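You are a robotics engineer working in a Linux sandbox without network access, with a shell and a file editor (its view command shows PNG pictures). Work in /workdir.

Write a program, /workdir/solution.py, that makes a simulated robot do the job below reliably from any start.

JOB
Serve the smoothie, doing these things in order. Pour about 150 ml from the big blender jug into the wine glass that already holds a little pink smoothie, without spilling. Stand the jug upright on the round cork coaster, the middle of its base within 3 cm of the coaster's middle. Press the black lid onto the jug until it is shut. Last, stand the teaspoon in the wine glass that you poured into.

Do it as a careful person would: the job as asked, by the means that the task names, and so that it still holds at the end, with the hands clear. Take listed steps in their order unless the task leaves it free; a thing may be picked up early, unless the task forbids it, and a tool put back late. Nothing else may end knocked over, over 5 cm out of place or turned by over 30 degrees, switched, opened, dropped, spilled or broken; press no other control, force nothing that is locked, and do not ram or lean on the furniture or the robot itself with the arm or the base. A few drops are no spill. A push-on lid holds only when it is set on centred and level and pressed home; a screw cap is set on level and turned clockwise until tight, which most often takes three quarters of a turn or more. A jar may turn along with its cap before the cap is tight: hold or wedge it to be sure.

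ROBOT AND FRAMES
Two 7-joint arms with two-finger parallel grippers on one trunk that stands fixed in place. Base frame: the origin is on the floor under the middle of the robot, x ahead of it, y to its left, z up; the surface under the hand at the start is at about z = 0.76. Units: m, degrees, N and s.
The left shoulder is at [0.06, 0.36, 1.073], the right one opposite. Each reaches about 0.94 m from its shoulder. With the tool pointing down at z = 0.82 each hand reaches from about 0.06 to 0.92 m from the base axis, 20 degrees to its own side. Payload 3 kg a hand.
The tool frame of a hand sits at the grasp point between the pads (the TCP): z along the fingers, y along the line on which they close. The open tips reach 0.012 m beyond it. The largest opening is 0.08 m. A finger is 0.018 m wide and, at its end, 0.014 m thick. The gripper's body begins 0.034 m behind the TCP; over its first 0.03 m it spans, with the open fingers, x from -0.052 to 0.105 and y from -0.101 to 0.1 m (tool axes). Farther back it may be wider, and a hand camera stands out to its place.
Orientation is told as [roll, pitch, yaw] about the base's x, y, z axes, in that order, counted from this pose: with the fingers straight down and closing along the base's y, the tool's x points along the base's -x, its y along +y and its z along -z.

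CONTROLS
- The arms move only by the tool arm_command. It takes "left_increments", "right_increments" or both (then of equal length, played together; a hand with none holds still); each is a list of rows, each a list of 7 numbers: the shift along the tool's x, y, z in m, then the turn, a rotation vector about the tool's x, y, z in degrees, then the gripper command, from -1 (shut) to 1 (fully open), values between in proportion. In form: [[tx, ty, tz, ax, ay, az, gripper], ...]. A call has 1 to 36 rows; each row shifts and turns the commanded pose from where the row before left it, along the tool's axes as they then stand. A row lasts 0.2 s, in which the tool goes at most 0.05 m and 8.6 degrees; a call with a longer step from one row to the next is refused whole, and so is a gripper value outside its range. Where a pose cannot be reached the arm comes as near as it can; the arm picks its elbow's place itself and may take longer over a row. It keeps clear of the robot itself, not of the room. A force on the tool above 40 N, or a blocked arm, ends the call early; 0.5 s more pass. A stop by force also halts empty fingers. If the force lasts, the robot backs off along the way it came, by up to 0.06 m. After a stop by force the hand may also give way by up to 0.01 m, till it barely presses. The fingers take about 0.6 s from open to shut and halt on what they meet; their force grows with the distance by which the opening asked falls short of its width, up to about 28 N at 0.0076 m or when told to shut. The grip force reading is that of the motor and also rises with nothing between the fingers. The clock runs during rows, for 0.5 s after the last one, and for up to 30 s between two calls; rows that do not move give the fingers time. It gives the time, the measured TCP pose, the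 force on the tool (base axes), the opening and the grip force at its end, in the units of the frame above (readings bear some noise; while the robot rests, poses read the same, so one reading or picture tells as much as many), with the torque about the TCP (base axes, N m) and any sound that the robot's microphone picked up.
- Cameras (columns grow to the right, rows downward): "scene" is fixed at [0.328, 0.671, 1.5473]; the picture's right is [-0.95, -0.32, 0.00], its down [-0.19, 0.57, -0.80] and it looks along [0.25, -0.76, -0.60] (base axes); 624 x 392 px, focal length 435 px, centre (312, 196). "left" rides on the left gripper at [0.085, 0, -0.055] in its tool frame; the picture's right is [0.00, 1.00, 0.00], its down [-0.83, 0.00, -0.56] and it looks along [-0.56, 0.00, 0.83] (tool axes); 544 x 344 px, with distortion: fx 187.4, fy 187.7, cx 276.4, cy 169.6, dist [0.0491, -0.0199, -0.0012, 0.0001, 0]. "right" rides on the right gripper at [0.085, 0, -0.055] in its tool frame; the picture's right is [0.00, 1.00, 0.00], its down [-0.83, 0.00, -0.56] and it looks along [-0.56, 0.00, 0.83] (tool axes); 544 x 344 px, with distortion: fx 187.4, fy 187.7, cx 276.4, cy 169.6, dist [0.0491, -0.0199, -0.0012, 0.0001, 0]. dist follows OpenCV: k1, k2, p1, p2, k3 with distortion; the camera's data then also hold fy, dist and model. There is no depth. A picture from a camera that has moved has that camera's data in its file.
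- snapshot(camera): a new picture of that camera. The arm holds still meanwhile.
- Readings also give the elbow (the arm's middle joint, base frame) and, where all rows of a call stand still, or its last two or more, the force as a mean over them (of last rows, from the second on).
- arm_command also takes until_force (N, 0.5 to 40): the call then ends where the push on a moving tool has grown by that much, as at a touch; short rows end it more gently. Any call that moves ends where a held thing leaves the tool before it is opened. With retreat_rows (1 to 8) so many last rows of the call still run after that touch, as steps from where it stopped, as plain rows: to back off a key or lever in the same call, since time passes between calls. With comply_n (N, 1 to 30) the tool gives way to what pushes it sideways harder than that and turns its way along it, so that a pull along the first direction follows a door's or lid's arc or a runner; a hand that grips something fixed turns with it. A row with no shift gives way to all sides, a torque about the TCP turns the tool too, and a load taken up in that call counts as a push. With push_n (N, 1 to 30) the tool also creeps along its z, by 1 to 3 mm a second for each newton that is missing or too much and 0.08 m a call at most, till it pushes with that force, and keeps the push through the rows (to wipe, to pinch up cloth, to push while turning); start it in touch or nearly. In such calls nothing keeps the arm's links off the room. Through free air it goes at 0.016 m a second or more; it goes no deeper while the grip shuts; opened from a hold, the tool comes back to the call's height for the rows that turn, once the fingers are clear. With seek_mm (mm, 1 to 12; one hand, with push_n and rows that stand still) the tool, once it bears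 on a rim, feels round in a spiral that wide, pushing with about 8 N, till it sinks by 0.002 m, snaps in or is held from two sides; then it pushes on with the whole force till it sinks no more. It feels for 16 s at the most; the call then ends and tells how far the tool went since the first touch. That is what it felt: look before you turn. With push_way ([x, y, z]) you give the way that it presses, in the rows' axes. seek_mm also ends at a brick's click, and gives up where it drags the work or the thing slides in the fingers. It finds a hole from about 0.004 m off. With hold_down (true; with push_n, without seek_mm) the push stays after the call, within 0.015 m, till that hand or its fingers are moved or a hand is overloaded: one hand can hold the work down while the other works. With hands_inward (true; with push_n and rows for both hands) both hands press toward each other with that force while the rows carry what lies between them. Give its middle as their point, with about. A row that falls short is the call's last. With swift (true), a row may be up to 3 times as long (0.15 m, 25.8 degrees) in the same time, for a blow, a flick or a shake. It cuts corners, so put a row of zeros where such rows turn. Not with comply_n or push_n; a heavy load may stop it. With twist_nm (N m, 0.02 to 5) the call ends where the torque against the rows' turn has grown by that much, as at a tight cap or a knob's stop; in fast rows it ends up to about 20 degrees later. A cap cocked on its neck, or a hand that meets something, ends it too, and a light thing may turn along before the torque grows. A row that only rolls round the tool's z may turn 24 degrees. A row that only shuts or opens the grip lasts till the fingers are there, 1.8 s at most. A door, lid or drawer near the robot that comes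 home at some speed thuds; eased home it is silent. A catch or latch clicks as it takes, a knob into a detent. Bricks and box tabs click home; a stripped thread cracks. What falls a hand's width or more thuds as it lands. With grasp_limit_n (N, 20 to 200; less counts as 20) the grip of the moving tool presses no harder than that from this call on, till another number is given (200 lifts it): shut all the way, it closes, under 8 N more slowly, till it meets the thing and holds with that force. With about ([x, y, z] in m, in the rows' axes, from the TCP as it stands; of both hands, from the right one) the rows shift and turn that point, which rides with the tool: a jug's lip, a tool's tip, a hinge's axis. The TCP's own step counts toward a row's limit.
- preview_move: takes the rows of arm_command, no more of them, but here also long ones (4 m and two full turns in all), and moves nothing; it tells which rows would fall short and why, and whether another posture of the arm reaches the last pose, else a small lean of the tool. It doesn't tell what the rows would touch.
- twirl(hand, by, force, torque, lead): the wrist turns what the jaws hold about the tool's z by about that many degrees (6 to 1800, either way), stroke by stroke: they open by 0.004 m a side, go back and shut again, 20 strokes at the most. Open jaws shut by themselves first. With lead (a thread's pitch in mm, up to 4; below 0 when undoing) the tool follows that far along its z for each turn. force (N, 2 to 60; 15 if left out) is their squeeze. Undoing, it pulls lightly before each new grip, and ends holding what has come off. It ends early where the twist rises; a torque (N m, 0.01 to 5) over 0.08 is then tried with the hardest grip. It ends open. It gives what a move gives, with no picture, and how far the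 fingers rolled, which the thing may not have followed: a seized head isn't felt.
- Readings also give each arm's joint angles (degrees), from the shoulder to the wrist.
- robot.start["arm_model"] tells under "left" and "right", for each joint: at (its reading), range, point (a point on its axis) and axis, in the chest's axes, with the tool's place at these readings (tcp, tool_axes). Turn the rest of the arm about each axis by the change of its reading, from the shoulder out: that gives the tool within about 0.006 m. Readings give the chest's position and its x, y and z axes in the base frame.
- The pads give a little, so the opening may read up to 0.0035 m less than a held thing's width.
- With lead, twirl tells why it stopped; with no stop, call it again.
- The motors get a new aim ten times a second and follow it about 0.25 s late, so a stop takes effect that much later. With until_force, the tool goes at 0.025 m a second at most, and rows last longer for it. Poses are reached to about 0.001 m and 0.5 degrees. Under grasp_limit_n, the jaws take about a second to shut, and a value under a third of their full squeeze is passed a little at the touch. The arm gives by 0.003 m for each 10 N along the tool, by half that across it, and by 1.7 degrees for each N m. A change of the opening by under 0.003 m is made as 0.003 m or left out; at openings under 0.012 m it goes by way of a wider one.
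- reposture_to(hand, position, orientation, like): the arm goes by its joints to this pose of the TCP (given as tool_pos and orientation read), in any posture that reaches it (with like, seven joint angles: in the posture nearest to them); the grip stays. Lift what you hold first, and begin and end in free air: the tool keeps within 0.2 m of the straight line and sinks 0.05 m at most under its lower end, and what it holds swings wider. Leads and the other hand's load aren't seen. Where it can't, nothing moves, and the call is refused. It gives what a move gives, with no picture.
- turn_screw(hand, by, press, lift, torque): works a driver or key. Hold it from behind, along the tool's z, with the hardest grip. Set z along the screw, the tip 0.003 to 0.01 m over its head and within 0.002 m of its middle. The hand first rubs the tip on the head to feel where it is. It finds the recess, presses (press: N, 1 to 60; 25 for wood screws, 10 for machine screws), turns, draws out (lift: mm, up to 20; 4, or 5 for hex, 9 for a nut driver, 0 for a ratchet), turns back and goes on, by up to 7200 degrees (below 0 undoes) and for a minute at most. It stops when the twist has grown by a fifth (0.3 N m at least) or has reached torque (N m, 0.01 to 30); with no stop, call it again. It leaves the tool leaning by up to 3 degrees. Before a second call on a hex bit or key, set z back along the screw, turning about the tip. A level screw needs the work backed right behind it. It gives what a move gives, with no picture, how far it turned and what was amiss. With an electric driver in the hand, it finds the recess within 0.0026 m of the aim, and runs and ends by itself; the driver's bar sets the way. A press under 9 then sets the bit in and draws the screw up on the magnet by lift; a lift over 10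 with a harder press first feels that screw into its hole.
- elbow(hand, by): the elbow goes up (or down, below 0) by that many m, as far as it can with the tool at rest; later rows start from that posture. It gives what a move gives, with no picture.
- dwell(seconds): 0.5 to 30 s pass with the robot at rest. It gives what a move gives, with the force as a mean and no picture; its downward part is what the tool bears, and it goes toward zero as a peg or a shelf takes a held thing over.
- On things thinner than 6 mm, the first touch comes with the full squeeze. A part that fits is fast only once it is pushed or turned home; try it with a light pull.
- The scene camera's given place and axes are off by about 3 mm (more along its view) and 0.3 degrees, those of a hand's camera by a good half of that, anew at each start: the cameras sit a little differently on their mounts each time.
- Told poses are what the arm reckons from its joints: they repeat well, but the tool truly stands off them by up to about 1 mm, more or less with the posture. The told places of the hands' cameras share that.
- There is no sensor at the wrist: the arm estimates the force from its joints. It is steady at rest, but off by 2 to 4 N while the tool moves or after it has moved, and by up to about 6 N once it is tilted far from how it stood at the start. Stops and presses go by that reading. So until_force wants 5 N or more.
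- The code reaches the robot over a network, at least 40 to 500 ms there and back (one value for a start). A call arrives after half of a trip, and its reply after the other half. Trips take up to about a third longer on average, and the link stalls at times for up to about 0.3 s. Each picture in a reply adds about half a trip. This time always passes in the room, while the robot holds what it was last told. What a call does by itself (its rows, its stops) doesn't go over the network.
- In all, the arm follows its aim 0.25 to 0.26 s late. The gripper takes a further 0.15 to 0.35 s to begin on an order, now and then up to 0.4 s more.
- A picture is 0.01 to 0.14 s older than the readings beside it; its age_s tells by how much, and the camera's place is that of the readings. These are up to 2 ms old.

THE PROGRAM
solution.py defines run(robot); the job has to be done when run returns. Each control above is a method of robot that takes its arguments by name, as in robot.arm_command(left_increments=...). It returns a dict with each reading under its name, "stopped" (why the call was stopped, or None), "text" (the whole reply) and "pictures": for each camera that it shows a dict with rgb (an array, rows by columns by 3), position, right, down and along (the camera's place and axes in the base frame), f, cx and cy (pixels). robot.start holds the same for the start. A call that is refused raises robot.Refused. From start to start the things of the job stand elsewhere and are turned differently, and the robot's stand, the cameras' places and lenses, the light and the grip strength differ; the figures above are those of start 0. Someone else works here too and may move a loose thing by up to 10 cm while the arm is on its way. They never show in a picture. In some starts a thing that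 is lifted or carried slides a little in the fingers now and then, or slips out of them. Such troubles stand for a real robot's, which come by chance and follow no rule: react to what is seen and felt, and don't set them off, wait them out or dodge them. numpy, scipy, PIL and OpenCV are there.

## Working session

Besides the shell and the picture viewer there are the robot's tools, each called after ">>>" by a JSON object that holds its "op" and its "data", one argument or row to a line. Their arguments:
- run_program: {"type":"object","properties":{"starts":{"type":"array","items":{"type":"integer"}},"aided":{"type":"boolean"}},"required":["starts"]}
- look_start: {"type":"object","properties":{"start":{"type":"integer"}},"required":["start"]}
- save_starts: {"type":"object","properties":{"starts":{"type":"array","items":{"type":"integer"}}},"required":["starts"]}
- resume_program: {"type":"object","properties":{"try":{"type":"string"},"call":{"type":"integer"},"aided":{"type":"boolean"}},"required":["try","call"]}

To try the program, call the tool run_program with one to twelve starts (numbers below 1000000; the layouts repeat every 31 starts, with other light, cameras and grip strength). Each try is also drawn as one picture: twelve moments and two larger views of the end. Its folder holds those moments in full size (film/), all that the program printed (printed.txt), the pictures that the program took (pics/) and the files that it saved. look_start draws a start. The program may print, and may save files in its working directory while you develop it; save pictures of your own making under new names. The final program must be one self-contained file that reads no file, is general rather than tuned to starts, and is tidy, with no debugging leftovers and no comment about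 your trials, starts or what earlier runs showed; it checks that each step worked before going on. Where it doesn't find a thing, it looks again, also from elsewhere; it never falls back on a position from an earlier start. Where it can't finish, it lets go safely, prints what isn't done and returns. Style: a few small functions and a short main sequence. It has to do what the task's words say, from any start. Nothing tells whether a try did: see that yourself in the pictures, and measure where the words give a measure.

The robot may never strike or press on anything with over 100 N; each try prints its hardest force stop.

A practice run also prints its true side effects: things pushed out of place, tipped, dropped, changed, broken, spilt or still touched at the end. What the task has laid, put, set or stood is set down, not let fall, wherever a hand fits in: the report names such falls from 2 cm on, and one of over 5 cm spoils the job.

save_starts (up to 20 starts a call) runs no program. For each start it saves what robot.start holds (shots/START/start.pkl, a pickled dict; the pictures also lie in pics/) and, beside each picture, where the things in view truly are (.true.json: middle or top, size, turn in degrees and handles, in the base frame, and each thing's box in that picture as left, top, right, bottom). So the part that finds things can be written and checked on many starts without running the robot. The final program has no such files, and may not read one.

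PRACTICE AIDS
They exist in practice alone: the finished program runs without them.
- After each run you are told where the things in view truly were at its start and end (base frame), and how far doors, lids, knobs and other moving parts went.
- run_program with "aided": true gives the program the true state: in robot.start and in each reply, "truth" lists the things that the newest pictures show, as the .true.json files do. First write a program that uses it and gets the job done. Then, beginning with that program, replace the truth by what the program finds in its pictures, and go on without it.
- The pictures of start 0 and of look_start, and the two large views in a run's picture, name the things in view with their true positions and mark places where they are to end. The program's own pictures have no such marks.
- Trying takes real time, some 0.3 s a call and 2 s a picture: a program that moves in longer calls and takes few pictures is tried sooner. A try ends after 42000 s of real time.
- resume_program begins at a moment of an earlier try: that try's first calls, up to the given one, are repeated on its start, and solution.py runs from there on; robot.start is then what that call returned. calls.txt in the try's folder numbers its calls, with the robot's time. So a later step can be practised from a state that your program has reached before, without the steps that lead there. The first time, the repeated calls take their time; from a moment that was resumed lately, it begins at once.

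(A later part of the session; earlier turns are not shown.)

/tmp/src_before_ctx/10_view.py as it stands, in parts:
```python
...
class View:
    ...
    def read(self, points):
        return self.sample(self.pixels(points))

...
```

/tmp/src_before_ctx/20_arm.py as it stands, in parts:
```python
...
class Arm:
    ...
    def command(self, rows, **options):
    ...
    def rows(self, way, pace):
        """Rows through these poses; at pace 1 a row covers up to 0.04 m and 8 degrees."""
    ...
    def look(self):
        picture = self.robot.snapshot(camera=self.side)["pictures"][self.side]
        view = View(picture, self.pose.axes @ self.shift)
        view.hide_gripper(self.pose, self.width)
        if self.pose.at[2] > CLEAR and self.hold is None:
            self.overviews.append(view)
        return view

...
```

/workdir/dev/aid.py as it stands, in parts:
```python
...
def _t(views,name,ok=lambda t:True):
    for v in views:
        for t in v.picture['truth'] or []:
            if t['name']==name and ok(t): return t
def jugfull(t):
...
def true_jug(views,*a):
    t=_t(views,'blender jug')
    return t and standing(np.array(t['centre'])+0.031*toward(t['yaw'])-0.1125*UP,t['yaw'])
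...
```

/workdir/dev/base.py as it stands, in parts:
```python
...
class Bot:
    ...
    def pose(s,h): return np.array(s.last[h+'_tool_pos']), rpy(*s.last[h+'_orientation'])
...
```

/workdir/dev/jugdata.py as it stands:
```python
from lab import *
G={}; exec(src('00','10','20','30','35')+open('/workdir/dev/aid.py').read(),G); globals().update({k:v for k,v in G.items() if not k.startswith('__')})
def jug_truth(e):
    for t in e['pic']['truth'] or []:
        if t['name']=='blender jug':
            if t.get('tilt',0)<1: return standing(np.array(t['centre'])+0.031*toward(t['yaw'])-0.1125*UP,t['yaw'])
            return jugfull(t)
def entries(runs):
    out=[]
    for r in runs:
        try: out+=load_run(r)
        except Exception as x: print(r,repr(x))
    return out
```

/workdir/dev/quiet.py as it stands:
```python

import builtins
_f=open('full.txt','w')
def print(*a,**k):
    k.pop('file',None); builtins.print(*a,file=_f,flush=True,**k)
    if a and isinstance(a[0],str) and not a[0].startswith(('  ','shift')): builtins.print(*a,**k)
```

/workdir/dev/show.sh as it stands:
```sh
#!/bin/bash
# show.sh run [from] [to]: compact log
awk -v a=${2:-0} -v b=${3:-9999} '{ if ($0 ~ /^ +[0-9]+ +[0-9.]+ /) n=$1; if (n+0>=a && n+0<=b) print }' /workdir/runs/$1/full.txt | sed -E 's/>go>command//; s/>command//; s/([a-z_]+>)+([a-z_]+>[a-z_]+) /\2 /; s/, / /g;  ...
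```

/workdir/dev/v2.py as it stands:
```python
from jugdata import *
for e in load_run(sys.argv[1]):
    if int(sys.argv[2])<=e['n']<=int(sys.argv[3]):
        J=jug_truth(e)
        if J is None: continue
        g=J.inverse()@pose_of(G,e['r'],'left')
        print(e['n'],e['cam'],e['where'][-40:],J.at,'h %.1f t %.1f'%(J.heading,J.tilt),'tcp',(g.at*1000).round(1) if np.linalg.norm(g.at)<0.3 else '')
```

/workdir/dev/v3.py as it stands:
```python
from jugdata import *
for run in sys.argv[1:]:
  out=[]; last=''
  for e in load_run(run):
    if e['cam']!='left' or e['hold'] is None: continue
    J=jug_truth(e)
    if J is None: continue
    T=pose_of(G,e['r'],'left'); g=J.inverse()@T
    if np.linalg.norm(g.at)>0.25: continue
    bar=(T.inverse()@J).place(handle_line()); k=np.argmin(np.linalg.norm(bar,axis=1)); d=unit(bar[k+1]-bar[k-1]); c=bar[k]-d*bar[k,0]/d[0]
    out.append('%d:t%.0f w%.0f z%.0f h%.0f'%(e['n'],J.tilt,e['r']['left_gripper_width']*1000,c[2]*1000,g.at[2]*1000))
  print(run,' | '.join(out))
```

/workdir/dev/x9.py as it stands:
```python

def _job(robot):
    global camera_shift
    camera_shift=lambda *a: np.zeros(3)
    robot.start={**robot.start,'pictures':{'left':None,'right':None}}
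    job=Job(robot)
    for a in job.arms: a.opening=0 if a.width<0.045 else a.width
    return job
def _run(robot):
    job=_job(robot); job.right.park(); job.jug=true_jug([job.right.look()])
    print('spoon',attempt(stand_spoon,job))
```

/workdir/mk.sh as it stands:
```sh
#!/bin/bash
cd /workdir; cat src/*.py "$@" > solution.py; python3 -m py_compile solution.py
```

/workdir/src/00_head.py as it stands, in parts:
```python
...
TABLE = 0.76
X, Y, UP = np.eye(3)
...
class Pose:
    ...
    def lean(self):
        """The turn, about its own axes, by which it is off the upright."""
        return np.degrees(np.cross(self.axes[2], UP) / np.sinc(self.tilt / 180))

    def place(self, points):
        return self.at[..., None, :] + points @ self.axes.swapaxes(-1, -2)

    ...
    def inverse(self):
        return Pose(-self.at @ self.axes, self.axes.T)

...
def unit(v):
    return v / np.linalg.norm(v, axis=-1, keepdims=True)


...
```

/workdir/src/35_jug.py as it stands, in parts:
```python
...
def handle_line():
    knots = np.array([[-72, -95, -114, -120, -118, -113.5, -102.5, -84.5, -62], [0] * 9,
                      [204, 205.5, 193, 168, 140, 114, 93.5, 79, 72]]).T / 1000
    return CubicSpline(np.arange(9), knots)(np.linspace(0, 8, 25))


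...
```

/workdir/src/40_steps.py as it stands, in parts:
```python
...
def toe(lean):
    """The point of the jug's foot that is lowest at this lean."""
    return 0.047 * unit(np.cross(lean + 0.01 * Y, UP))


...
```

```bash
cd /workdir; export OMP_NUM_THREADS=1; W=200 dev/show.sh 045_start65 55 150 | grep -v "^POUR\|measure_glass" | cut -c1-200; cd dev; python3 v3.py 045_start65 045_start92; python3 v2.py 045_start65 60 160
```

```text
   55 137.0 set_down>feel l 12 p [0.48 0.1405 0.932] q [51 13 -1 150 -109 84 24] F [-0.7 1.2 -11.3] w 0.0384 27.0 STOP 6 (left hand): the force on the tool changed by as much 
DOWN lean [-6. 10.  0.] gap 0.0010
   56 138.5 set_down>carry l 3 p [0.4485 0.1579 0.9056] q [54 22 1 152 -106 96 41] F [-0.8 4.1 0.4] w 0.0386 27.2  
   57 139.7 set_down>carry l 1 p [0.449 0.1584 0.9055] q [54 21 1 152 -106 96 41] F [-3.3 6.0 9.1] w 0.0384 27.1  
   58 140.8 set_down>carry l 1 p [0.4481 0.1585 0.9047] q [54 22 2 152 -106 96 41] F [-5.7 9.6 15.2] w 0.0378 26.7  
   59 143.6 let_go>jaws l 1 p [0.448 0.1592 0.9038] q [54 21 1 152 -106 95 40] F [-0.3 1.2 3.7] w 0.0599 0.0  
   60 145.2 set_down>let_go l 4 p [0.3834 0.1342 0.8911] q [59 23 8 152 -95 99 42] F [1.0 2.3 3.5] w 0.0599 0.1  
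   61 146.3 set_down>let_go l 1 p [0.3829 0.136 0.8958] q [59 22 8 153 -95 99 42] F [-0.6 1.8 1.2] w 0.0599 0.0  
   62 148.7 come>rise l 8 p [0.3837 0.1368 1.18] q [58 -34 7 161 -96 86 -4] F [-0.9 2.0 1.3] w 0.0599 0.1  
   63 152.0 come>swing l 0 p [0.3995 0.4802 1.2198] q [-18 -36 -1 131 0 85 -39] F [-1.3 -0.6 -1.2] w 0.0599 0.2  
   64 158.1 come>swing r 0 p [0.4666 0.1446 1.1799] q [60 17 -11 81 3 83 107] F [-0.7 -0.2 1.3] w 0.0663 0.1  
   65 163.7 ease>feel r 24 p [0.4668 0.145 1.0602] q [59 18 -9 96 3 66 107] F [-1.5 -0.5 2.0] w 0.0663 0.0  
      find_jug fit 0.63  [0.52  0.058 0.76 ] -57
   67 166.9 come>rise r 3 p [0.4661 0.1437 1.1803] q [58 16 -9 81 3 83 107] F [-1.1 0.0 2.7] w 0.0663 0.0  
   68 173.0 come>swing r 0 p [0.3999 -0.48 1.2205] q [-27 -34 1 130 12 88 -105] F [-0.6 0.7 2.0] w 0.0663 0.0  
   69 174.1 grasp_jug>jaws l 1 p [0.3996 0.4799 1.2198] q [-18 -36 -1 131 -1 85 -39] F [-0.7 0.4 -0.9] w 0.0599 0.3  
   70 177.3 come>swing l 0 p [0.3857 0.1398 1.1801] q [44 -42 15 163 -94 68 -50] F [0.2 2.1 2.6] w 0.0599 0.0  
   71 185.4 ease>feel l 36 p [0.3859 0.1384 1.0032] q [40 -10 24 165 -99 81 -18] F [0.2 1.8 4.1] w 0.0599 0.1  
   72 190.2 ease>feel l 20 p [0.3863 0.1379 0.9046] q [40 15 24 159 -103 94 -4] F [-0.2 0.3 2.9] w 0.0599 0.0  
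      jug_in_place fit 0.59  [0.519 0.059 0.76 ] -61
   75 192.9 pick_up_tipped>grasp_jug l 1 p [0.4052 0.1454 0.9045] q [38 15 22 158 -107 93 -4] F [-1.5 1.5 2.8] w 0.0599 0.1  
   76 196.0 grasp_jug>feel l 11 p [0.4538 0.1566 0.9047] q [34 16 17 156 -116 90 -5] F [-1.5 0.5 2.5] w 0.0599 0.1  
   77 197.5 take>jaws l 1 p [0.4534 0.1578 0.9046] q [34 16 17 156 -116 90 -5] F [-2.3 3.0 3.1] w 0.0199 27.2  
   78 203.1 pick_up_tipped>carry l 24 p [0.5584 -0.0032 0.9783] q [34 20 18 122 -96 72 -90] F [2.2 -2.4 2.4] w 0.0196 27.3  
   79 204.2 pick_up_tipped>carry l 1 p [0.5579 -0.0015 0.9785] q [34 20 18 122 -97 72 -89] F [1.6 -3.8 -0.4] w 0.0196 27.0  
   80 207.2 carry_over>carry l 11 p [0.5576 0.0018 1.2163] q [32 -1 19 116 -82 69 -117] F [0.2 1.2 -13.9] w 0.0194 26.8  
   81 208.3 carry_over>carry l 1 p [0.5573 0.0011 1.2148] q [32 -1 18 117 -82 68 -116] F [0.1 0.3 -13.1] w 0.0194 27.4  
      follow [0.26 0.17 0.24 0.26 0.17]
      held tilt 57.3 tcp [-120.   -2.  144.]
   84 212.5 park>come r 5 p [0.4004 -0.4804 1.2192] q [-32 -38 4 133 14 83 -84] F [-0.8 1.2 1.6] w 0.0663 0.2  
   85 216.7 approach>carry l 12 p [0.6927 0.2333 1.2206] q [20 7 8 106 -82 77 -117] F [0.5 1.9 -15.2] w 0.0194 27.1  
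   86 220.2 come>swing r 0 p [0.7149 -0.114 1.1801] q [-18 19 33 92 43 61 -89] F [0.5 1.2 2.3] w 0.0663 0.1  
   87 222.2 approach>come r 6 p [0.8285 -0.0687 1.0908] q [-4 49 29 58 29 61 -82] F [0.2 -0.7 4.5] w 0.0663 0.0  
      find_glass fit 0.90  [0.852 0.15  0.76 ] 0
      follow [0.22 0.1  0.11 0.22 0.1 ]
      held tilt 58.7 tcp [-121.   -5.  143.]
   91 228.2 pour>carry l 4 p [0.6935 0.2322 1.1551] q [21 12 7 109 -85 79 -111] F [0.1 1.1 -13.8] w 0.0194 26.9  
      follow [0.28 0.17 0.19 0.29 0.17]
      held tilt 59.7 tcp [-120.   -3.  143.]
   94 231.9 pour>carry l 3 p [0.6957 0.2334 1.1153] q [21 15 7 110 -86 78 -107] F [1.3 1.9 -15.4] w 0.0194 27.3  
      follow [0.29 0.18 0.29 0.31 0.16]
      held tilt 60.5 tcp [-119.   -2.  143.]
   97 239.0 pour_dashes>dash l 19 p [0.7032 0.2258 1.1256] q [21 16 7 107 -85 79 -113] F [1.6 1.2 -14.4] w 0.0194 27.2  
      follow [0.3  0.15 0.18 0.3  0.15]
      held tilt 63.6 tcp [-119.   -4.  145.]
  100 246.6 pour_dashes>dash l 19 p [0.7108 0.2219 1.1317] q [22 17 7 104 -84 80 -118] F [1.2 1.6 -13.8] w 0.0194 27.0  
      follow [0.28 0.14 0.26 0.28 0.13]
      held tilt 67.3 tcp [-118.   -4.  143.]
  103 252.9 pour_dashes>dash l 15 p [0.7174 0.2206 1.1362] q [22 18 7 102 -83 81 -122] F [0.2 0.4 -12.9] w 0.0194 27.0  
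      follow [0.26 0.13 0.25 0.27 0.09]
      held tilt 69.8 tcp [-119.   -2.  143.]
  106 258.4 pour_dashes>dash l 9 p [0.7224 0.2216 1.1363] q [22 19 7 101 -83 81 -125] F [0.6 0.0 -15.1] w 0.0194 26.8  
      follow [0.27 0.13 0.25 0.27 0.09]
      held tilt 71.1 tcp [-119.   -3.  144.]
  109 262.9 pour>carry l 4 p [0.6922 0.233 1.131] q [22 14 7 109 -85 81 -108] F [1.4 1.6 -14.3] w 0.0194 26.9  
  110 265.3 come>rise r 4 p [0.7157 -0.1111 1.1784] q [-18 19 34 92 42 60 -88] F [-1.1 -0.5 3.3] w 0.0663 0.0  
  111 266.4 come>rise r 1 p [0.715 -0.1118 1.1809] q [-18 19 34 92 42 61 -88] F [0.6 -1.0 2.5] w 0.0663 0.1  
  112 269.0 come>swing r 0 p [0.4004 -0.4797 1.2204] q [-28 -35 1 130 13 87 -100] F [1.2 1.2 1.5] w 0.0663 0.0  
      follow [0.28 0.16 0.23 0.28 0.18]
      held tilt 60.1 tcp [-120.   -2.  144.]
PLACE [0.52   0.0581 0.76  ] -1.0 0.019 0.019
  115 273.7 park>come r 1 p [0.3996 -0.4802 1.2195] q [-26 -34 0 130 12 88 -104] F [0.1 0.8 1.6] w 0.0663 0.1  
  116 277.9 carry_over>carry l 16 p [0.5599 0.0035 1.2133] q [33 1 19 116 -88 75 -109] F [-0.6 1.9 -12.1] w 0.0194 27.5  
  117 278.9 carry_over>carry l 1 p [0.5626 0.0024 1.2141] q [33 2 19 115 -87 75 -110] F [-1.2 0.8 -12.4] w 0.0194 26.8  
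      follow [0.25 0.18 0.18 0.25 0.18]
      held tilt 55.5 tcp [-121.   -2.  145.]
  120 283.9 lower_over>carry l 7 p [0.5538 -0.003 1.0817] q [34 11 19 122 -93 76 -95] F [0.6 1.2 -12.6] w 0.0192 26.4  
      follow [0.32 0.16 0.31 0.31 0.18]
      held tilt 52.8 tcp [-121.   -4.  151.]
  123 288.7 lower_over>carry l 5 p [0.5624 0.0075 1.0009] q [35 19 18 122 -98 78 -86] F [0.2 1.2 -12.4] w 0.0192 27.1  
  124 290.8 set_down>feel l 13 p [0.5625 0.0076 0.9843] q [35 21 18 122 -98 78 -85] F [0.6 0.4 -11.8] w 0.0192 27.2 STOP 6 (left hand): the force on the tool changed by as much 
DOWN lean [-4. 52.  0.] gap -0.0007
  125 296.1 set_down>carry l 22 p [0.4502 0.1566 0.9121] q [36 18 18 152 -107 95 -6] F [0.3 -1.7 0.2] w 0.0192 27.4  
  126 297.2 set_down>carry l 1 p [0.4514 0.1586 0.912] q [36 18 17 153 -108 95 -5] F [-5.3 1.0 8.1] w 0.0192 27.2  
  127 300.9 let_go>jaws l 1 p [0.4508 0.1587 0.9119] q [36 18 17 153 -108 95 -6] F [-2.0 0.6 1.7] w 0.0597 0.0  
  128 302.6 set_down>let_go l 4 p [0.3874 0.1348 0.9037] q [42 20 23 154 -96 100 -3] F [0.5 1.9 2.3] w 0.0597 0.0  
  129 303.6 set_down>let_go l 1 p [0.3858 0.1336 0.9091] q [42 19 24 154 -96 100 -4] F [-0.2 1.5 2.1] w 0.0597 0.1  
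  130 306.6 come>rise l 7 p [0.3854 0.1341 1.18] q [42 -35 20 159 -89 77 -48] F [-0.6 2.5 1.7] w 0.0597 0.0  
  131 309.9 come>swing l 0 p [0.4002 0.4795 1.2197] q [-18 -36 -1 131 -1 85 -39] F [-0.2 -0.6 1.0] w 0.0597 0.0  
  132 315.9 come>swing r 0 p [0.4665 0.143 1.1802] q [60 16 -10 81 3 83 107] F [0.7 -0.9 2.4] w 0.0663 0.0  
  133 321.8 ease>feel r 25 p [0.4665 0.1431 1.0598] q [59 18 -9 96 3 66 107] F [-0.4 -1.6 1.7] w 0.0663 0.1  
      find_jug fit 0.62  [0.518 0.057 0.76 ] -57
  135 325.0 come>rise r 4 p [0.4663 0.1424 1.1805] q [58 16 -9 81 2 83 108] F [-0.3 -0.2 1.8] w 0.0663 0.1  
  136 331.0 come>swing r 0 p [0.3995 -0.4798 1.2206] q [-27 -34 1 130 12 88 -105] F [-0.8 -0.1 1.6] w 0.0663 0.2  
  137 332.2 grasp_jug>jaws l 1 p [0.4004 0.4796 1.2195] q [-18 -36 -1 131 -1 85 -39] F [0.6 0.0 0.0] w 0.0597 0.0  
  138 336.3 come>swing l 0 p [0.3831 0.135 1.1801] q [64 -37 1 161 -95 82 -16] F [-0.8 0.2 3.1] w 0.0597 0.0  
  139 344.4 ease>feel l 36 p [0.3832 0.1352 1.0016] q [61 -7 4 163 -97 87 16] F [-1.0 0.3 3.9] w 0.0597 0.0  
  140 349.3 ease>feel l 20 p [0.3827 0.1351 0.902] q [64 15 2 157 -97 90 32] F [-0.7 1.4 3.9] w 0.0597 0.1  
  141 350.4 grasp_jug>come l 1 p [0.3826 0.1342 0.9051] q [64 14 2 157 -97 89 31] F [-1.2 1.7 2.9] w 0.0597 0.1  
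      jug_in_place fit 0.53  [0.517 0.059 0.76 ] -58
  144 352.8 pick_up_upright>grasp_jug l 1 p [0.402 0.1412 0.9048] q [62 15 1 156 -101 89 31] F [-0.1 0.9 3.6] w 0.0597 0.0  
  145 355.8 grasp_jug>feel l 10 p [0.4508 0.1539 0.9048] q [57 16 -4 154 -109 86 31] F [-1.9 1.2 3.8] w 0.0597 0.0  
  146 357.7 take>jaws l 1 p [0.45 0.1548 0.9035] q [57 16 -4 154 -109 85 29] F [-2.7 3.7 2.5] w 0.0315 26.2  
  147 360.3 stand_jug>pick_up_upright l 6 p [0.4507 0.155 0.9342] q [57 9 -4 156 -110 84 27] F [-1.4 1.5 -12.2] w 0.0352 27.1  
  148 361.7 stand_jug>pick_up_upright l 2 p [0.4493 0.1543 0.9334] q [57 9 -4 156 -110 84 25] F [1.2 2.6 -11.6] w 0.0352 26.6  
  149 365.3 pick_up_upright>carry l 11 p [0.4505 0.1559 1.1422] q [55 -29 -5 159 -106 75 -8] F [-0.5 1.1 3.9] w 0.0279 0.1  
  150 366.0 pick_up_upright>carry l 1 p [0.4506 0.1558 1.1399] q [55 -28 -5 159 -107 75 -9] F [-1.0 0.1 2.3] w 0.0 20.9 STOP 1 (left hand): the held thing left the tool; the comman HEARD thud
Trouble: the left hand was stopped in row 1 (left hand): the held thing left the tool; the commanded pose is now the measured one.
045_start65 44:t10 w38 z4 h145 | 49:t11 w38 z5 h146 | 52:t12 w39 z5 h145 | 82:t57 w19 z-1 h146 | 89:t58 w19 z-1 h145 | 92:t60 w19 z0 h145 | 95:t60 w19 z-1 h146 | 98:t64 w19 z-0 h147 | 101:t67 w19 z-0 h145 | 104:t70 w19 z-0 h145 | 107:t71 w19 z-1 h146 | 113:t59 w19 z-0 h147 | 118:t55 w19 z-2 h146 | 121:t53 w19 z1 h152
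045_start92 44:t4 w36 z3 h154 | 49:t4 w36 z3 h154 | 53:t4 w36 z2 h155 | 94:t56 w19 z-0 h150 | 101:t58 w19 z-0 h150 | 104:t61 w19 z0 h149 | 107:t60 w19 z-1 h150 | 110:t64 w19 z0 h151 | 113:t68 w19 z-0 h150 | 116:t70 w19 z-0 h150 | 121:t59 w19 z0 h150 | 126:t56 w19 z-0 h150 | 129:t55 w19 z-0 h151 | 157:t9 w38 z3 h149 | 164:t7 w35 z3 h151 | 169:t7 w35 z3 h151
66 right jug>turn_jug>inspect_jug>close_in>locate [0.5179 0.059  0.7605] h -57.0 t 0.0 tcp 
73 left ur>pick_up_tipped>grasp_jug>jug_in_place [0.5179 0.059  0.7605] h -57.0 t 0.0 tcp [-137.8  -67.4  144.1]
74 right ur>pick_up_tipped>grasp_jug>jug_in_place [0.5179 0.059  0.7605] h -57.0 t 0.0 tcp [-137.8  -67.4  144.1]
82 left attempt>pour>pick_up_tipped>see_held_jug [0.5214 0.0469 1.0351] h -60.0 t 57.3 tcp [-120.1    1.9  145.7]
83 right attempt>pour>pick_up_tipped>see_held_jug [0.5254 0.0498 1.0352] h -61.4 t 57.4 tcp [-119.9    1.6  145.8]
88 right attempt>pour>close_in>locate [0.6387 0.2608 1.0424] h -27.8 t 58.2 tcp [-119.5    1.   145.3]
89 left attempt>pour>see_held_jug [0.6387 0.2608 1.0424] h -27.8 t 58.2 tcp [-119.5    1.   145.3]
90 right attempt>pour>see_held_jug [0.6387 0.2608 1.0424] h -27.8 t 58.2 tcp [-119.5    1.   145.3]
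92 left attempt>pour>see_held_jug [0.6368 0.2644 0.9787] h -26.9 t 59.9 tcp [-119.9    0.3  144.9]
93 right attempt>pour>see_held_jug [0.6368 0.2644 0.9787] h -26.9 t 59.9 tcp [-119.9    0.3  144.9]
95 left attempt>pour>pour_dashes>see_held_jug [0.6378 0.2654 0.9387] h -26.9 t 59.9 tcp [-119.5    1.   145.8]
96 right attempt>pour>pour_dashes>see_held_jug [0.6378 0.2654 0.9387] h -26.9 t 59.9 tcp [-119.5    1.   145.8]
98 left attempt>pour>pour_dashes>see_held_jug [0.6338 0.2624 0.9534] h -27.1 t 63.7 tcp [-119.7    0.7  146.6]
99 right attempt>pour>pour_dashes>see_held_jug [0.6338 0.2636 0.954 ] h -27.6 t 64.1 tcp [-119.9    1.   146. ]
101 left attempt>pour>pour_dashes>see_held_jug [0.6346 0.2643 0.9654] h -27.7 t 66.9 tcp [-118.8    0.   145.4]
102 right attempt>pour>pour_dashes>see_held_jug [0.6339 0.2631 0.9654] h -26.8 t 66.9 tcp [-118.8    0.2  145.4]
104 left attempt>pour>pour_dashes>see_held_jug [0.6327 0.2651 0.9744] h -27.3 t 70.0 tcp [-119.3    0.6  145.2]
105 right attempt>pour>pour_dashes>see_held_jug [0.6336 0.2672 0.9747] h -28.4 t 70.2 tcp [-119.4    1.3  145. ]
107 left attempt>pour>pour_dashes>see_held_jug [0.635  0.2708 0.9766] h -29.1 t 71.3 tcp [-119.1    1.6  146.2]
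108 right attempt>pour>pour_dashes>see_held_jug [0.635  0.2708 0.9766] h -29.1 t 71.3 tcp [-119.1    1.6  146.2]
113 left attempt>stand_jug>put_down>see_held_jug [0.6363 0.2658 0.9537] h -27.3 t 59.1 tcp [-119.     0.3  146.6]
114 right attempt>stand_jug>put_down>see_held_jug [0.6363 0.2658 0.9537] h -27.3 t 59.1 tcp [-119.     0.3  146.6]
118 left ut_down>set_down>lower_over>see_held_jug [0.5351 0.046  1.0323] h -56.4 t 55.2 tcp [-119.7    2.   146.2]
119 right ut_down>set_down>lower_over>see_held_jug [0.534 0.045 1.032] h -55.8 t 55.0 tcp [-119.6    1.6  146.5]
121 left ut_down>set_down>lower_over>see_held_jug [0.5202 0.0323 0.8937] h -55.1 t 53.1 tcp [-121.4   -0.1  151.7]
122 right ut_down>set_down>lower_over>see_held_jug [0.5213 0.0346 0.8939] h -55.7 t 53.3 tcp [-121.1   -0.1  151.9]
134 right jug>turn_jug>inspect_jug>close_in>locate [0.5159 0.059  0.7605] h -57.0 t 0.0 tcp 
142 left g>pick_up_upright>grasp_jug>jug_in_place [0.5159 0.059  0.7605] h -57.0 t 0.0 tcp [-135.7  -70.8  144.6]
143 right g>pick_up_upright>grasp_jug>jug_in_place [0.5159 0.059  0.7605] h -57.0 t 0.0 tcp [-135.7  -70.8  144.6]
153 left attempt>free_hands>put_down>see_held_jug [0.455  0.1697 0.8111] h -110.1 t 85.0 tcp 
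154 right attempt>free_hands>put_down>see_held_jug [0.455  0.1697 0.8111] h -110.1 t 85.0 tcp 
156 left ut_down>set_down>lower_over>see_held_jug [0.455  0.1697 0.8111] h -110.1 t 85.0 tcp 
157 right ut_down>set_down>lower_over>see_held_jug [0.455  0.1697 0.8111] h -110.1 t 85.0 tcp 
159 left ut_down>set_down>lower_over>see_held_jug [0.455  0.1697 0.8111] h -110.1 t 85.0 tcp 
160 right ut_down>set_down>lower_over>see_held_jug [0.455  0.1697 0.8111] h -110.1 t 85.0 tcp 
```

View /workdir/runs/045_start65/film.png

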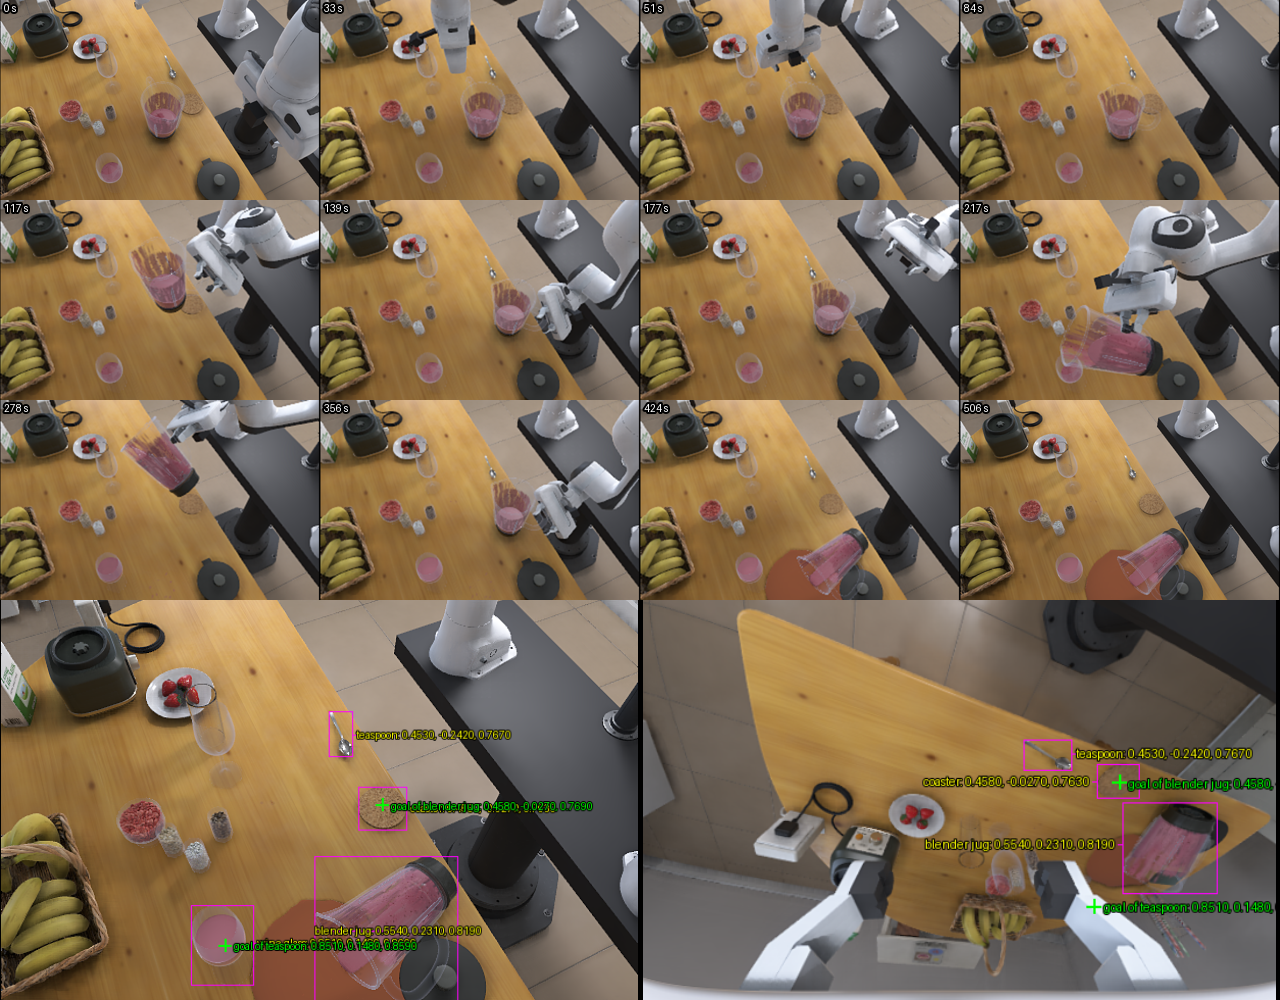

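```bash
cd /workdir; cat > dev/x20.py <<'EOF'

def _tell(job,tag):
    l=job.left; v=job.right.look(); t=_t([v],'blender jug'); J=jugfull(t) if t.get('tilt',0)>=1 else true_jug([v]); g=J.inverse()@l.pose
    r=l.robot.last
    bar=(l.pose.inverse()@J).place(handle_line()); k=np.argmin(np.linalg.norm(bar,axis=1)); d=unit(bar[k+1]-bar[k-1]); c=bar[k]-d*bar[k,0]/d[0]
    z=g.axes[:,2]
    print('T',tag,'t=%.1f'%r['time'],'lean',J.lean.round(),'head %.0f'%J.heading,'tcp',(g.at*1000).round(),'barz %.0f'%(c[2]*1000),'dir',d.round(2),'skew %.0f'%np.degrees(np.arctan2(z[0],z[1])),'w',l.width,'F',r['left_contact_force'],'M',r['left_moment'])
    return J
def _run(robot):
    job=_job(robot); l=job.left; l.opening=0
    J=_tell(job,'start')
    for k in range(11):
        l.command(l.rows([l.pose+0.019*UP],0.5)); _tell(job,'up %d'%k)
        if l.width<0.001: break
    robot.dwell(seconds=5); _tell(job,'dwell')
EOF
./mk.sh dev/log.py dev/quiet.py dev/aid.py dev/x9.py dev/x20.py; sed -n 140,152p runs/045_start65/calls.txt | cut -c1-200
```

```text
140 349.3 s arm_command
141 350.4 s arm_command
142 350.7 s snapshot
143 351.2 s snapshot
144 352.8 s arm_command
145 355.8 s arm_command
146 357.7 s arm_command
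147 360.3 s arm_command
148 361.7 s arm_command
149 365.3 s arm_command
150 366.0 s arm_command
151 368.6 s reposture_to
152 371.2 s reposture_to
```

>>> {"op": "resume_program", "data": {
  "try": "045_start65",
  "call": 148,
  "aided": true
}}

```text
start 65: the program ran to its end; ended at 379 s after 19 calls; force stops 0; side effects: jug tipped; spilled 100 ml or g; spilled 7 ml, which were soaked up; something was spilt; picture: runs/046_start65/film.png
truly, at the start (base frame, m): blender jug middle [0.616, 0.0, 0.873], turned 90.0 degrees; wine glass middle [0.851, 0.148, 0.86], turned 106.0 degrees; coaster middle [0.458, -0.027, 0.763], turned -82.0 degrees; teaspoon middle [0.453, -0.242, 0.767], turned 81.0 degrees; wine glass middle [0.725, -0.245, 0.86], turned -90.0 degrees; tall glass middle [0.72, -0.345, 0.835], turned -90.0 degrees
truly, at the end (base frame, m): blender jug middle [0.515, 0.235, 0.818], turned -42.0 degrees; wine glass middle [0.851, 0.148, 0.86], turned 106.0 degrees; coaster middle [0.458, -0.027, 0.763], turned -82.0 degrees; teaspoon middle [0.453, -0.242, 0.767], turned 81.0 degrees; blender lid middle [0.485, 0.341, 0.782], turned -86.0 degrees
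T start t=361.7 lean [-4.  7.  0.] head -61 tcp [-118.   -3.  144.] barz 3 dir [-0.79 -0.61 -0.07] skew 12 w 0.0352 F [1.2, 2.6, -11.6] M [1.39, 0.92, -0.45]
T up 0 t=364.2 lean [-4.  7.  0.] head -61 tcp [-119.   -3.  144.] barz 3 dir [-0.79 -0.61 -0.07] skew 12 w 0.0353 F [0.2, 1.9, -12.0] M [1.4, 1.01, -0.56]
T up 1 t=365.8 lean [-4.  7.  0.] head -61 tcp [-118.   -3.  144.] barz 3 dir [-0.78 -0.62 -0.06] skew 12 w 0.0353 F [-0.5, 0.5, -13.4] M [1.55, 0.89, -0.21]
T up 2 t=367.5 lean [-4.  7.  0.] head -61 tcp [-118.   -3.  143.] barz 3 dir [-0.79 -0.61 -0.06] skew 12 w 0.0355 F [-1.4, 1.6, -13.2] M [1.32, 0.91, -0.33]
T up 3 t=369.1 lean [-4.  7.  0.] head -61 tcp [-119.   -3.  143.] barz 3 dir [-0.78 -0.62 -0.06] skew 12 w 0.0357 F [-0.9, 1.9, -13.2] M [1.52, 0.82, -0.38]
T up 4 t=370.7 lean [-4.  7.  0.] head -61 tcp [-119.   -3.  144.] barz 2 dir [-0.78 -0.62 -0.06] skew 12 w 0.0357 F [0.8, 1.6, -14.1] M [1.53, 0.66, -0.22]
T up 5 t=372.3 lean [-5.  9.  0.] head -57 tcp [-119.   -4.  146.] barz 4 dir [-0.76 -0.64 -0.09] skew 15 w 0.0367 F [-1.6, 0.4, -12.1] M [1.45, 0.99, -0.13]
T up 6 t=373.9 lean [-5.  9.  0.] head -57 tcp [-119.   -4.  146.] barz 4 dir [-0.76 -0.64 -0.09] skew 15 w 0.0367 F [-0.4, -0.3, -12.7] M [1.46, 1.1, -0.01]
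T up 7 t=375.4 lean [-5.  9.  0.] head -57 tcp [-120.   -3.  147.] barz 3 dir [-0.76 -0.65 -0.09] skew 15 w 0.0367 F [0.4, 1.7, -12.2] M [1.41, 0.9, -0.22]
FAILED IndexError('index 25 is out of bounds for axis 0 with size 25')
Traceback (most recent call last):
  File "solution.py", line 1227, in run
    try: _run(Spy(robot))
         ~~~~^^^^^^^^^^^^
  File "solution.py", line 1300, in _run
    l.command(l.rows([l.pose+0.019*UP],0.5)); _tell(job,'up %d'%k)
                                              ~~~~~^^^^^^^^^^^^^^^
  File "solution.py", line 1292, in _tell
    bar=(l.pose.inverse()@J).place(handle_line()); k=np.argmin(np.linalg.norm(bar,axis=1)); d=unit(bar[k+1]-bar[k-1]); c=bar[k]-d*bar[k,0]/d[0]
                                                                                                   ~~~^^^^^
IndexError: index 25 is out of bounds for axis 0 with size 25
```

```bash
cd /workdir; python3 - <<'EOF'
s=open('dev/x20.py').read()
s=s.replace("k=np.argmin(np.linalg.norm(bar,axis=1));","k=np.clip(np.argmin(np.linalg.norm(bar,axis=1)),1,23);").replace("'head %.0f'%J.heading,","'head %.0f'%J.heading,'toe z %.0f'%(1000*(J.place(toe(J.lean)[None])[0,2]-TABLE)),")
open('dev/x20.py','w').write(s)
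EOF
cat > dev/x21.py <<'EOF'

def _run(robot):
    job=_job(robot); l=job.left; l.opening=0
    l.command(l.rows([l.pose+0.01*UP],0.5)); _tell(job,'start')
    for k in range(12):
        r=l.command(l.rows([l.pose+(0.06 if k%2==0 else -0.06)*X],0.5)); _tell(job,'leg %d %s'%(k,r['heard']))
        if l.width<0.001: break
EOF
./mk.sh dev/log.py dev/quiet.py dev/aid.py dev/x9.py dev/x20.py dev/x21.py; uptime; ps aux --sort=-%cpu | head -5 | cut -c1-150
```

```text
 00:43:34 up 21:24,  0 users,  load average: 0.00, 0.00, 0.00
USER       PID %CPU %MEM    VSZ   RSS TTY      STAT START   TIME COMMAND
root         1  0.2  0.3  66208 13784 ?        S<Ll Dec30   3:24 /process_api --firecracker-init --addr 0.0.0.0:2024 --max-ws-buffer-size 32768 --bloc
root     10079  0.1  0.0      0     0 ?        I    00:30   0:01 [kdamond.0]
root      8858  0.0  0.0      0     0 ?        I    Dec30   0:01 [kworker/0:1-events]
```

>>> {"op": "resume_program", "data": {
  "try": "045_start65",
  "call": 148,
  "aided": true
}}

```text
start 65: the program ran to its end; ended at 366 s after 3 calls; force stops 0; side effects: jug is still touched; picture: runs/047_start65/film.png
truly, at the start (base frame, m): blender jug middle [0.616, 0.0, 0.873], turned 90.0 degrees; wine glass middle [0.851, 0.148, 0.86], turned 106.0 degrees; coaster middle [0.458, -0.027, 0.763], turned -82.0 degrees; teaspoon middle [0.453, -0.242, 0.767], turned 81.0 degrees; wine glass middle [0.725, -0.245, 0.86], turned -90.0 degrees; tall glass middle [0.72, -0.345, 0.835], turned -90.0 degrees
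truly, at the end (base frame, m): blender jug middle [0.551, 0.082, 0.902], turned -60.0 degrees; wine glass middle [0.851, 0.148, 0.86], turned 106.0 degrees; coaster middle [0.458, -0.027, 0.763], turned -82.0 degrees; teaspoon middle [0.453, -0.242, 0.767], turned 81.0 degrees; blender lid middle [0.528, 0.292, 0.782], turned -90.0 degrees; sponge middle [0.705, 0.375, 0.776]; paper straw middle [0.823, 0.386, 0.868], turned -84.0 degrees; shot glass of chia seeds middle [0.778, -0.108, 0.798], turned -90.0 degrees; paper straw middle [0.795, 0.435, 0.868], turned 145.0 degrees; paper straw middle [0.802, 0.441, 0.868], turned 134.0 degrees; paper straw middle [0.842, 0.396, 0.868], turned -37.0 degrees; glass of straws middle [0.819, 0.416, 0.835], turned -90.0 degrees; shot glass of sesame seeds middle [0.841, -0.063, 0.798], turned -90.0 degrees; paper straw middle [0.847, 0.403, 0.868], turned -26.0 degrees; paper straw middle [0.85, 0.412, 0.868], turned -14.0 degrees; paper straw middle [0.848, 0.426, 0.868], turned 15.0 degrees
T start t=363.6 lean [-4.  7.  0.] head -61 toe z 20 tcp [-119.   -3.  143.] barz 3 dir [-0.79 -0.62 -0.07] skew 12 w 0.0352 F [0.1, 2.3, -12.5] M [1.51, 0.84, -0.45]
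FAILED KeyError('heard')
Traceback (most recent call last):
  File "solution.py", line 1227, in run
    try: _run(Spy(robot))
         ~~~~^^^^^^^^^^^^
  File "solution.py", line 1308, in _run
    r=l.command(l.rows([l.pose+(0.06 if k%2==0 else -0.06)*X],0.5)); _tell(job,'leg %d %s'%(k,r['heard']))
                                                                                              ~^^^^^^^^^
KeyError: 'heard'
```

```bash
ls -l --time-style=full-iso /workdir/runs/046_start65 /workdir/runs/045_start65 /workdir/runs/045_start92 | cut -c30-120
```

```text
614 1970-01-01 00:00:00.000000000 +0000 calls.txt
096 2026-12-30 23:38:52.077247369 +0000 film
160 1970-01-01 00:00:00.000000000 +0000 film.png
899 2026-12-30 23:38:08.624418602 +0000 full.txt
739 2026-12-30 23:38:08.631604899 +0000 log.pkl
096 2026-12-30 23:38:00.816459954 +0000 pics
753 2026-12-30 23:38:08.624418602 +0000 printed.txt
970 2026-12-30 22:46:30.533715822 +0000 solution.py



744 1970-01-01 00:00:00.000000000 +0000 calls.txt
096 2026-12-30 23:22:03.865292647 +0000 film
126 1970-01-01 00:00:00.000000000 +0000 film.png
082 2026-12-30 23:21:42.981293585 +0000 full.txt
033 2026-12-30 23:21:42.990976677 +0000 log.pkl
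096 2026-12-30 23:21:42.623878582 +0000 pics
533 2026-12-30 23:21:42.981293585 +0000 printed.txt
970 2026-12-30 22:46:31.097725067 +0000 solution.py



714 1970-01-01 00:00:00.000000000 +0000 calls.txt
096 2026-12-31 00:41:19.905079058 +0000 film
326 1970-01-01 00:00:00.000000000 +0000 film.png
708 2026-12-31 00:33:02.113101414 +0000 full.txt
720 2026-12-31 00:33:02.120513780 +0000 log.pkl
096 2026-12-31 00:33:02.092479833 +0000 pics
146 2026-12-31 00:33:02.113101414 +0000 printed.txt
910 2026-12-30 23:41:27.329342051 +0000 solution.py
```

```bash
cd /workdir; sed -i "s/r\['heard'\]/r.get('heard','')/" dev/x21.py; ./mk.sh dev/log.py dev/quiet.py dev/aid.py dev/x9.py dev/x20.py dev/x21.py
```

```text
(no output)
```

>>> {"op": "resume_program", "data": {
  "try": "045_start65",
  "call": 148,
  "aided": true
}}

```text
start 65: the program ran to its end; ended at 382 s after 18 calls; force stops 0; side effects: jug tipped; jug/cap on the floor; spilled 110 ml or g; something was spilt; picture: runs/048_start65/film.png
truly, at the start (base frame, m): blender jug middle [0.616, 0.0, 0.873], turned 90.0 degrees; wine glass middle [0.851, 0.148, 0.86], turned 106.0 degrees; coaster middle [0.458, -0.027, 0.763], turned -82.0 degrees; teaspoon middle [0.453, -0.242, 0.767], turned 81.0 degrees; wine glass middle [0.725, -0.245, 0.86], turned -90.0 degrees; tall glass middle [0.72, -0.345, 0.835], turned -90.0 degrees
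truly, at the end (base frame, m): blender jug middle [0.518, 0.219, 0.81], turned -13.0 degrees; wine glass middle [0.851, 0.148, 0.86], turned 106.0 degrees; coaster middle [0.458, -0.027, 0.763], turned -82.0 degrees; teaspoon middle [0.453, -0.242, 0.767], turned 81.0 degrees; blender lid middle [0.365, 0.3, 0.782], turned 19.0 degrees; sponge middle [0.705, 0.375, 0.776]; paper straw middle [0.823, 0.386, 0.868], turned -84.0 degrees; shot glass of chia seeds middle [0.778, -0.108, 0.798], turned -90.0 degrees; paper straw middle [0.795, 0.435, 0.868], turned 145.0 degrees
T start t=363.6 lean [-4.  7.  0.] head -61 toe z 20 tcp [-119.   -3.  143.] barz 3 dir [-0.79 -0.62 -0.07] skew 12 w 0.0352 F [0.1, 2.3, -12.5] M [1.51, 0.84, -0.45]
T leg 0  t=365.8 lean [-4.  7.  0.] head -60 toe z 20 tcp [-118.   -3.  144.] barz 2 dir [-0.79 -0.61 -0.07] skew 13 w 0.0353 F [-1.2, 0.7, -12.4] M [1.48, 0.98, -0.16]
T leg 1  t=368.0 lean [-4.  7.  0.] head -61 toe z 20 tcp [-118.   -3.  144.] barz 3 dir [-0.78 -0.62 -0.06] skew 12 w 0.0355 F [0.2, 0.9, -12.2] M [1.38, 0.93, -0.19]
T leg 2  t=370.1 lean [-5.  7.  0.] head -59 toe z 20 tcp [-119.   -3.  144.] barz 3 dir [-0.78 -0.62 -0.08] skew 13 w 0.0357 F [-1.5, 1.8, -13.9] M [1.35, 0.84, -0.28]
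T leg 3  t=372.4 lean [-5.  8.  0.] head -60 toe z 19 tcp [-118.   -4.  144.] barz 4 dir [-0.78 -0.62 -0.08] skew 12 w 0.0359 F [-0.6, 1.0, -11.2] M [1.53, 1.04, -0.06]
T leg 4  t=374.4 lean [-4.  8.  0.] head -59 toe z 18 tcp [-119.   -3.  143.] barz 3 dir [-0.77 -0.63 -0.06] skew 13 w 0.0359 F [-0.1, 0.9, -12.4] M [1.4, 1.01, -0.13]
T leg 5  t=377.1 lean [-7. 11.  0.] head -53 toe z 8 tcp [-120.   -4.  147.] barz 4 dir [-0.74 -0.65 -0.14] skew 19 w 0.0378 F [0.3, 1.0, -12.4] M [1.26, 1.07, -0.16]
T leg 6  t=379.4 lean [-8. 13.  0.] head -49 toe z 3 tcp [-120.   -4.  147.] barz 5 dir [-0.73 -0.66 -0.17] skew 22 w 0.0386 F [-1.9, 0.5, -13.5] M [1.43, 0.97, -0.09]
T leg 7  t=381.5 lean [-82. -23.   0.] head -85 toe z 5 tcp [ -38. -146.   49.] barz -258 dir [-0.23  0.68  0.69] skew 71 w 0.0 F [0.2, 0.2, 4.3] M [0.14, 0.61, -0.08]
```

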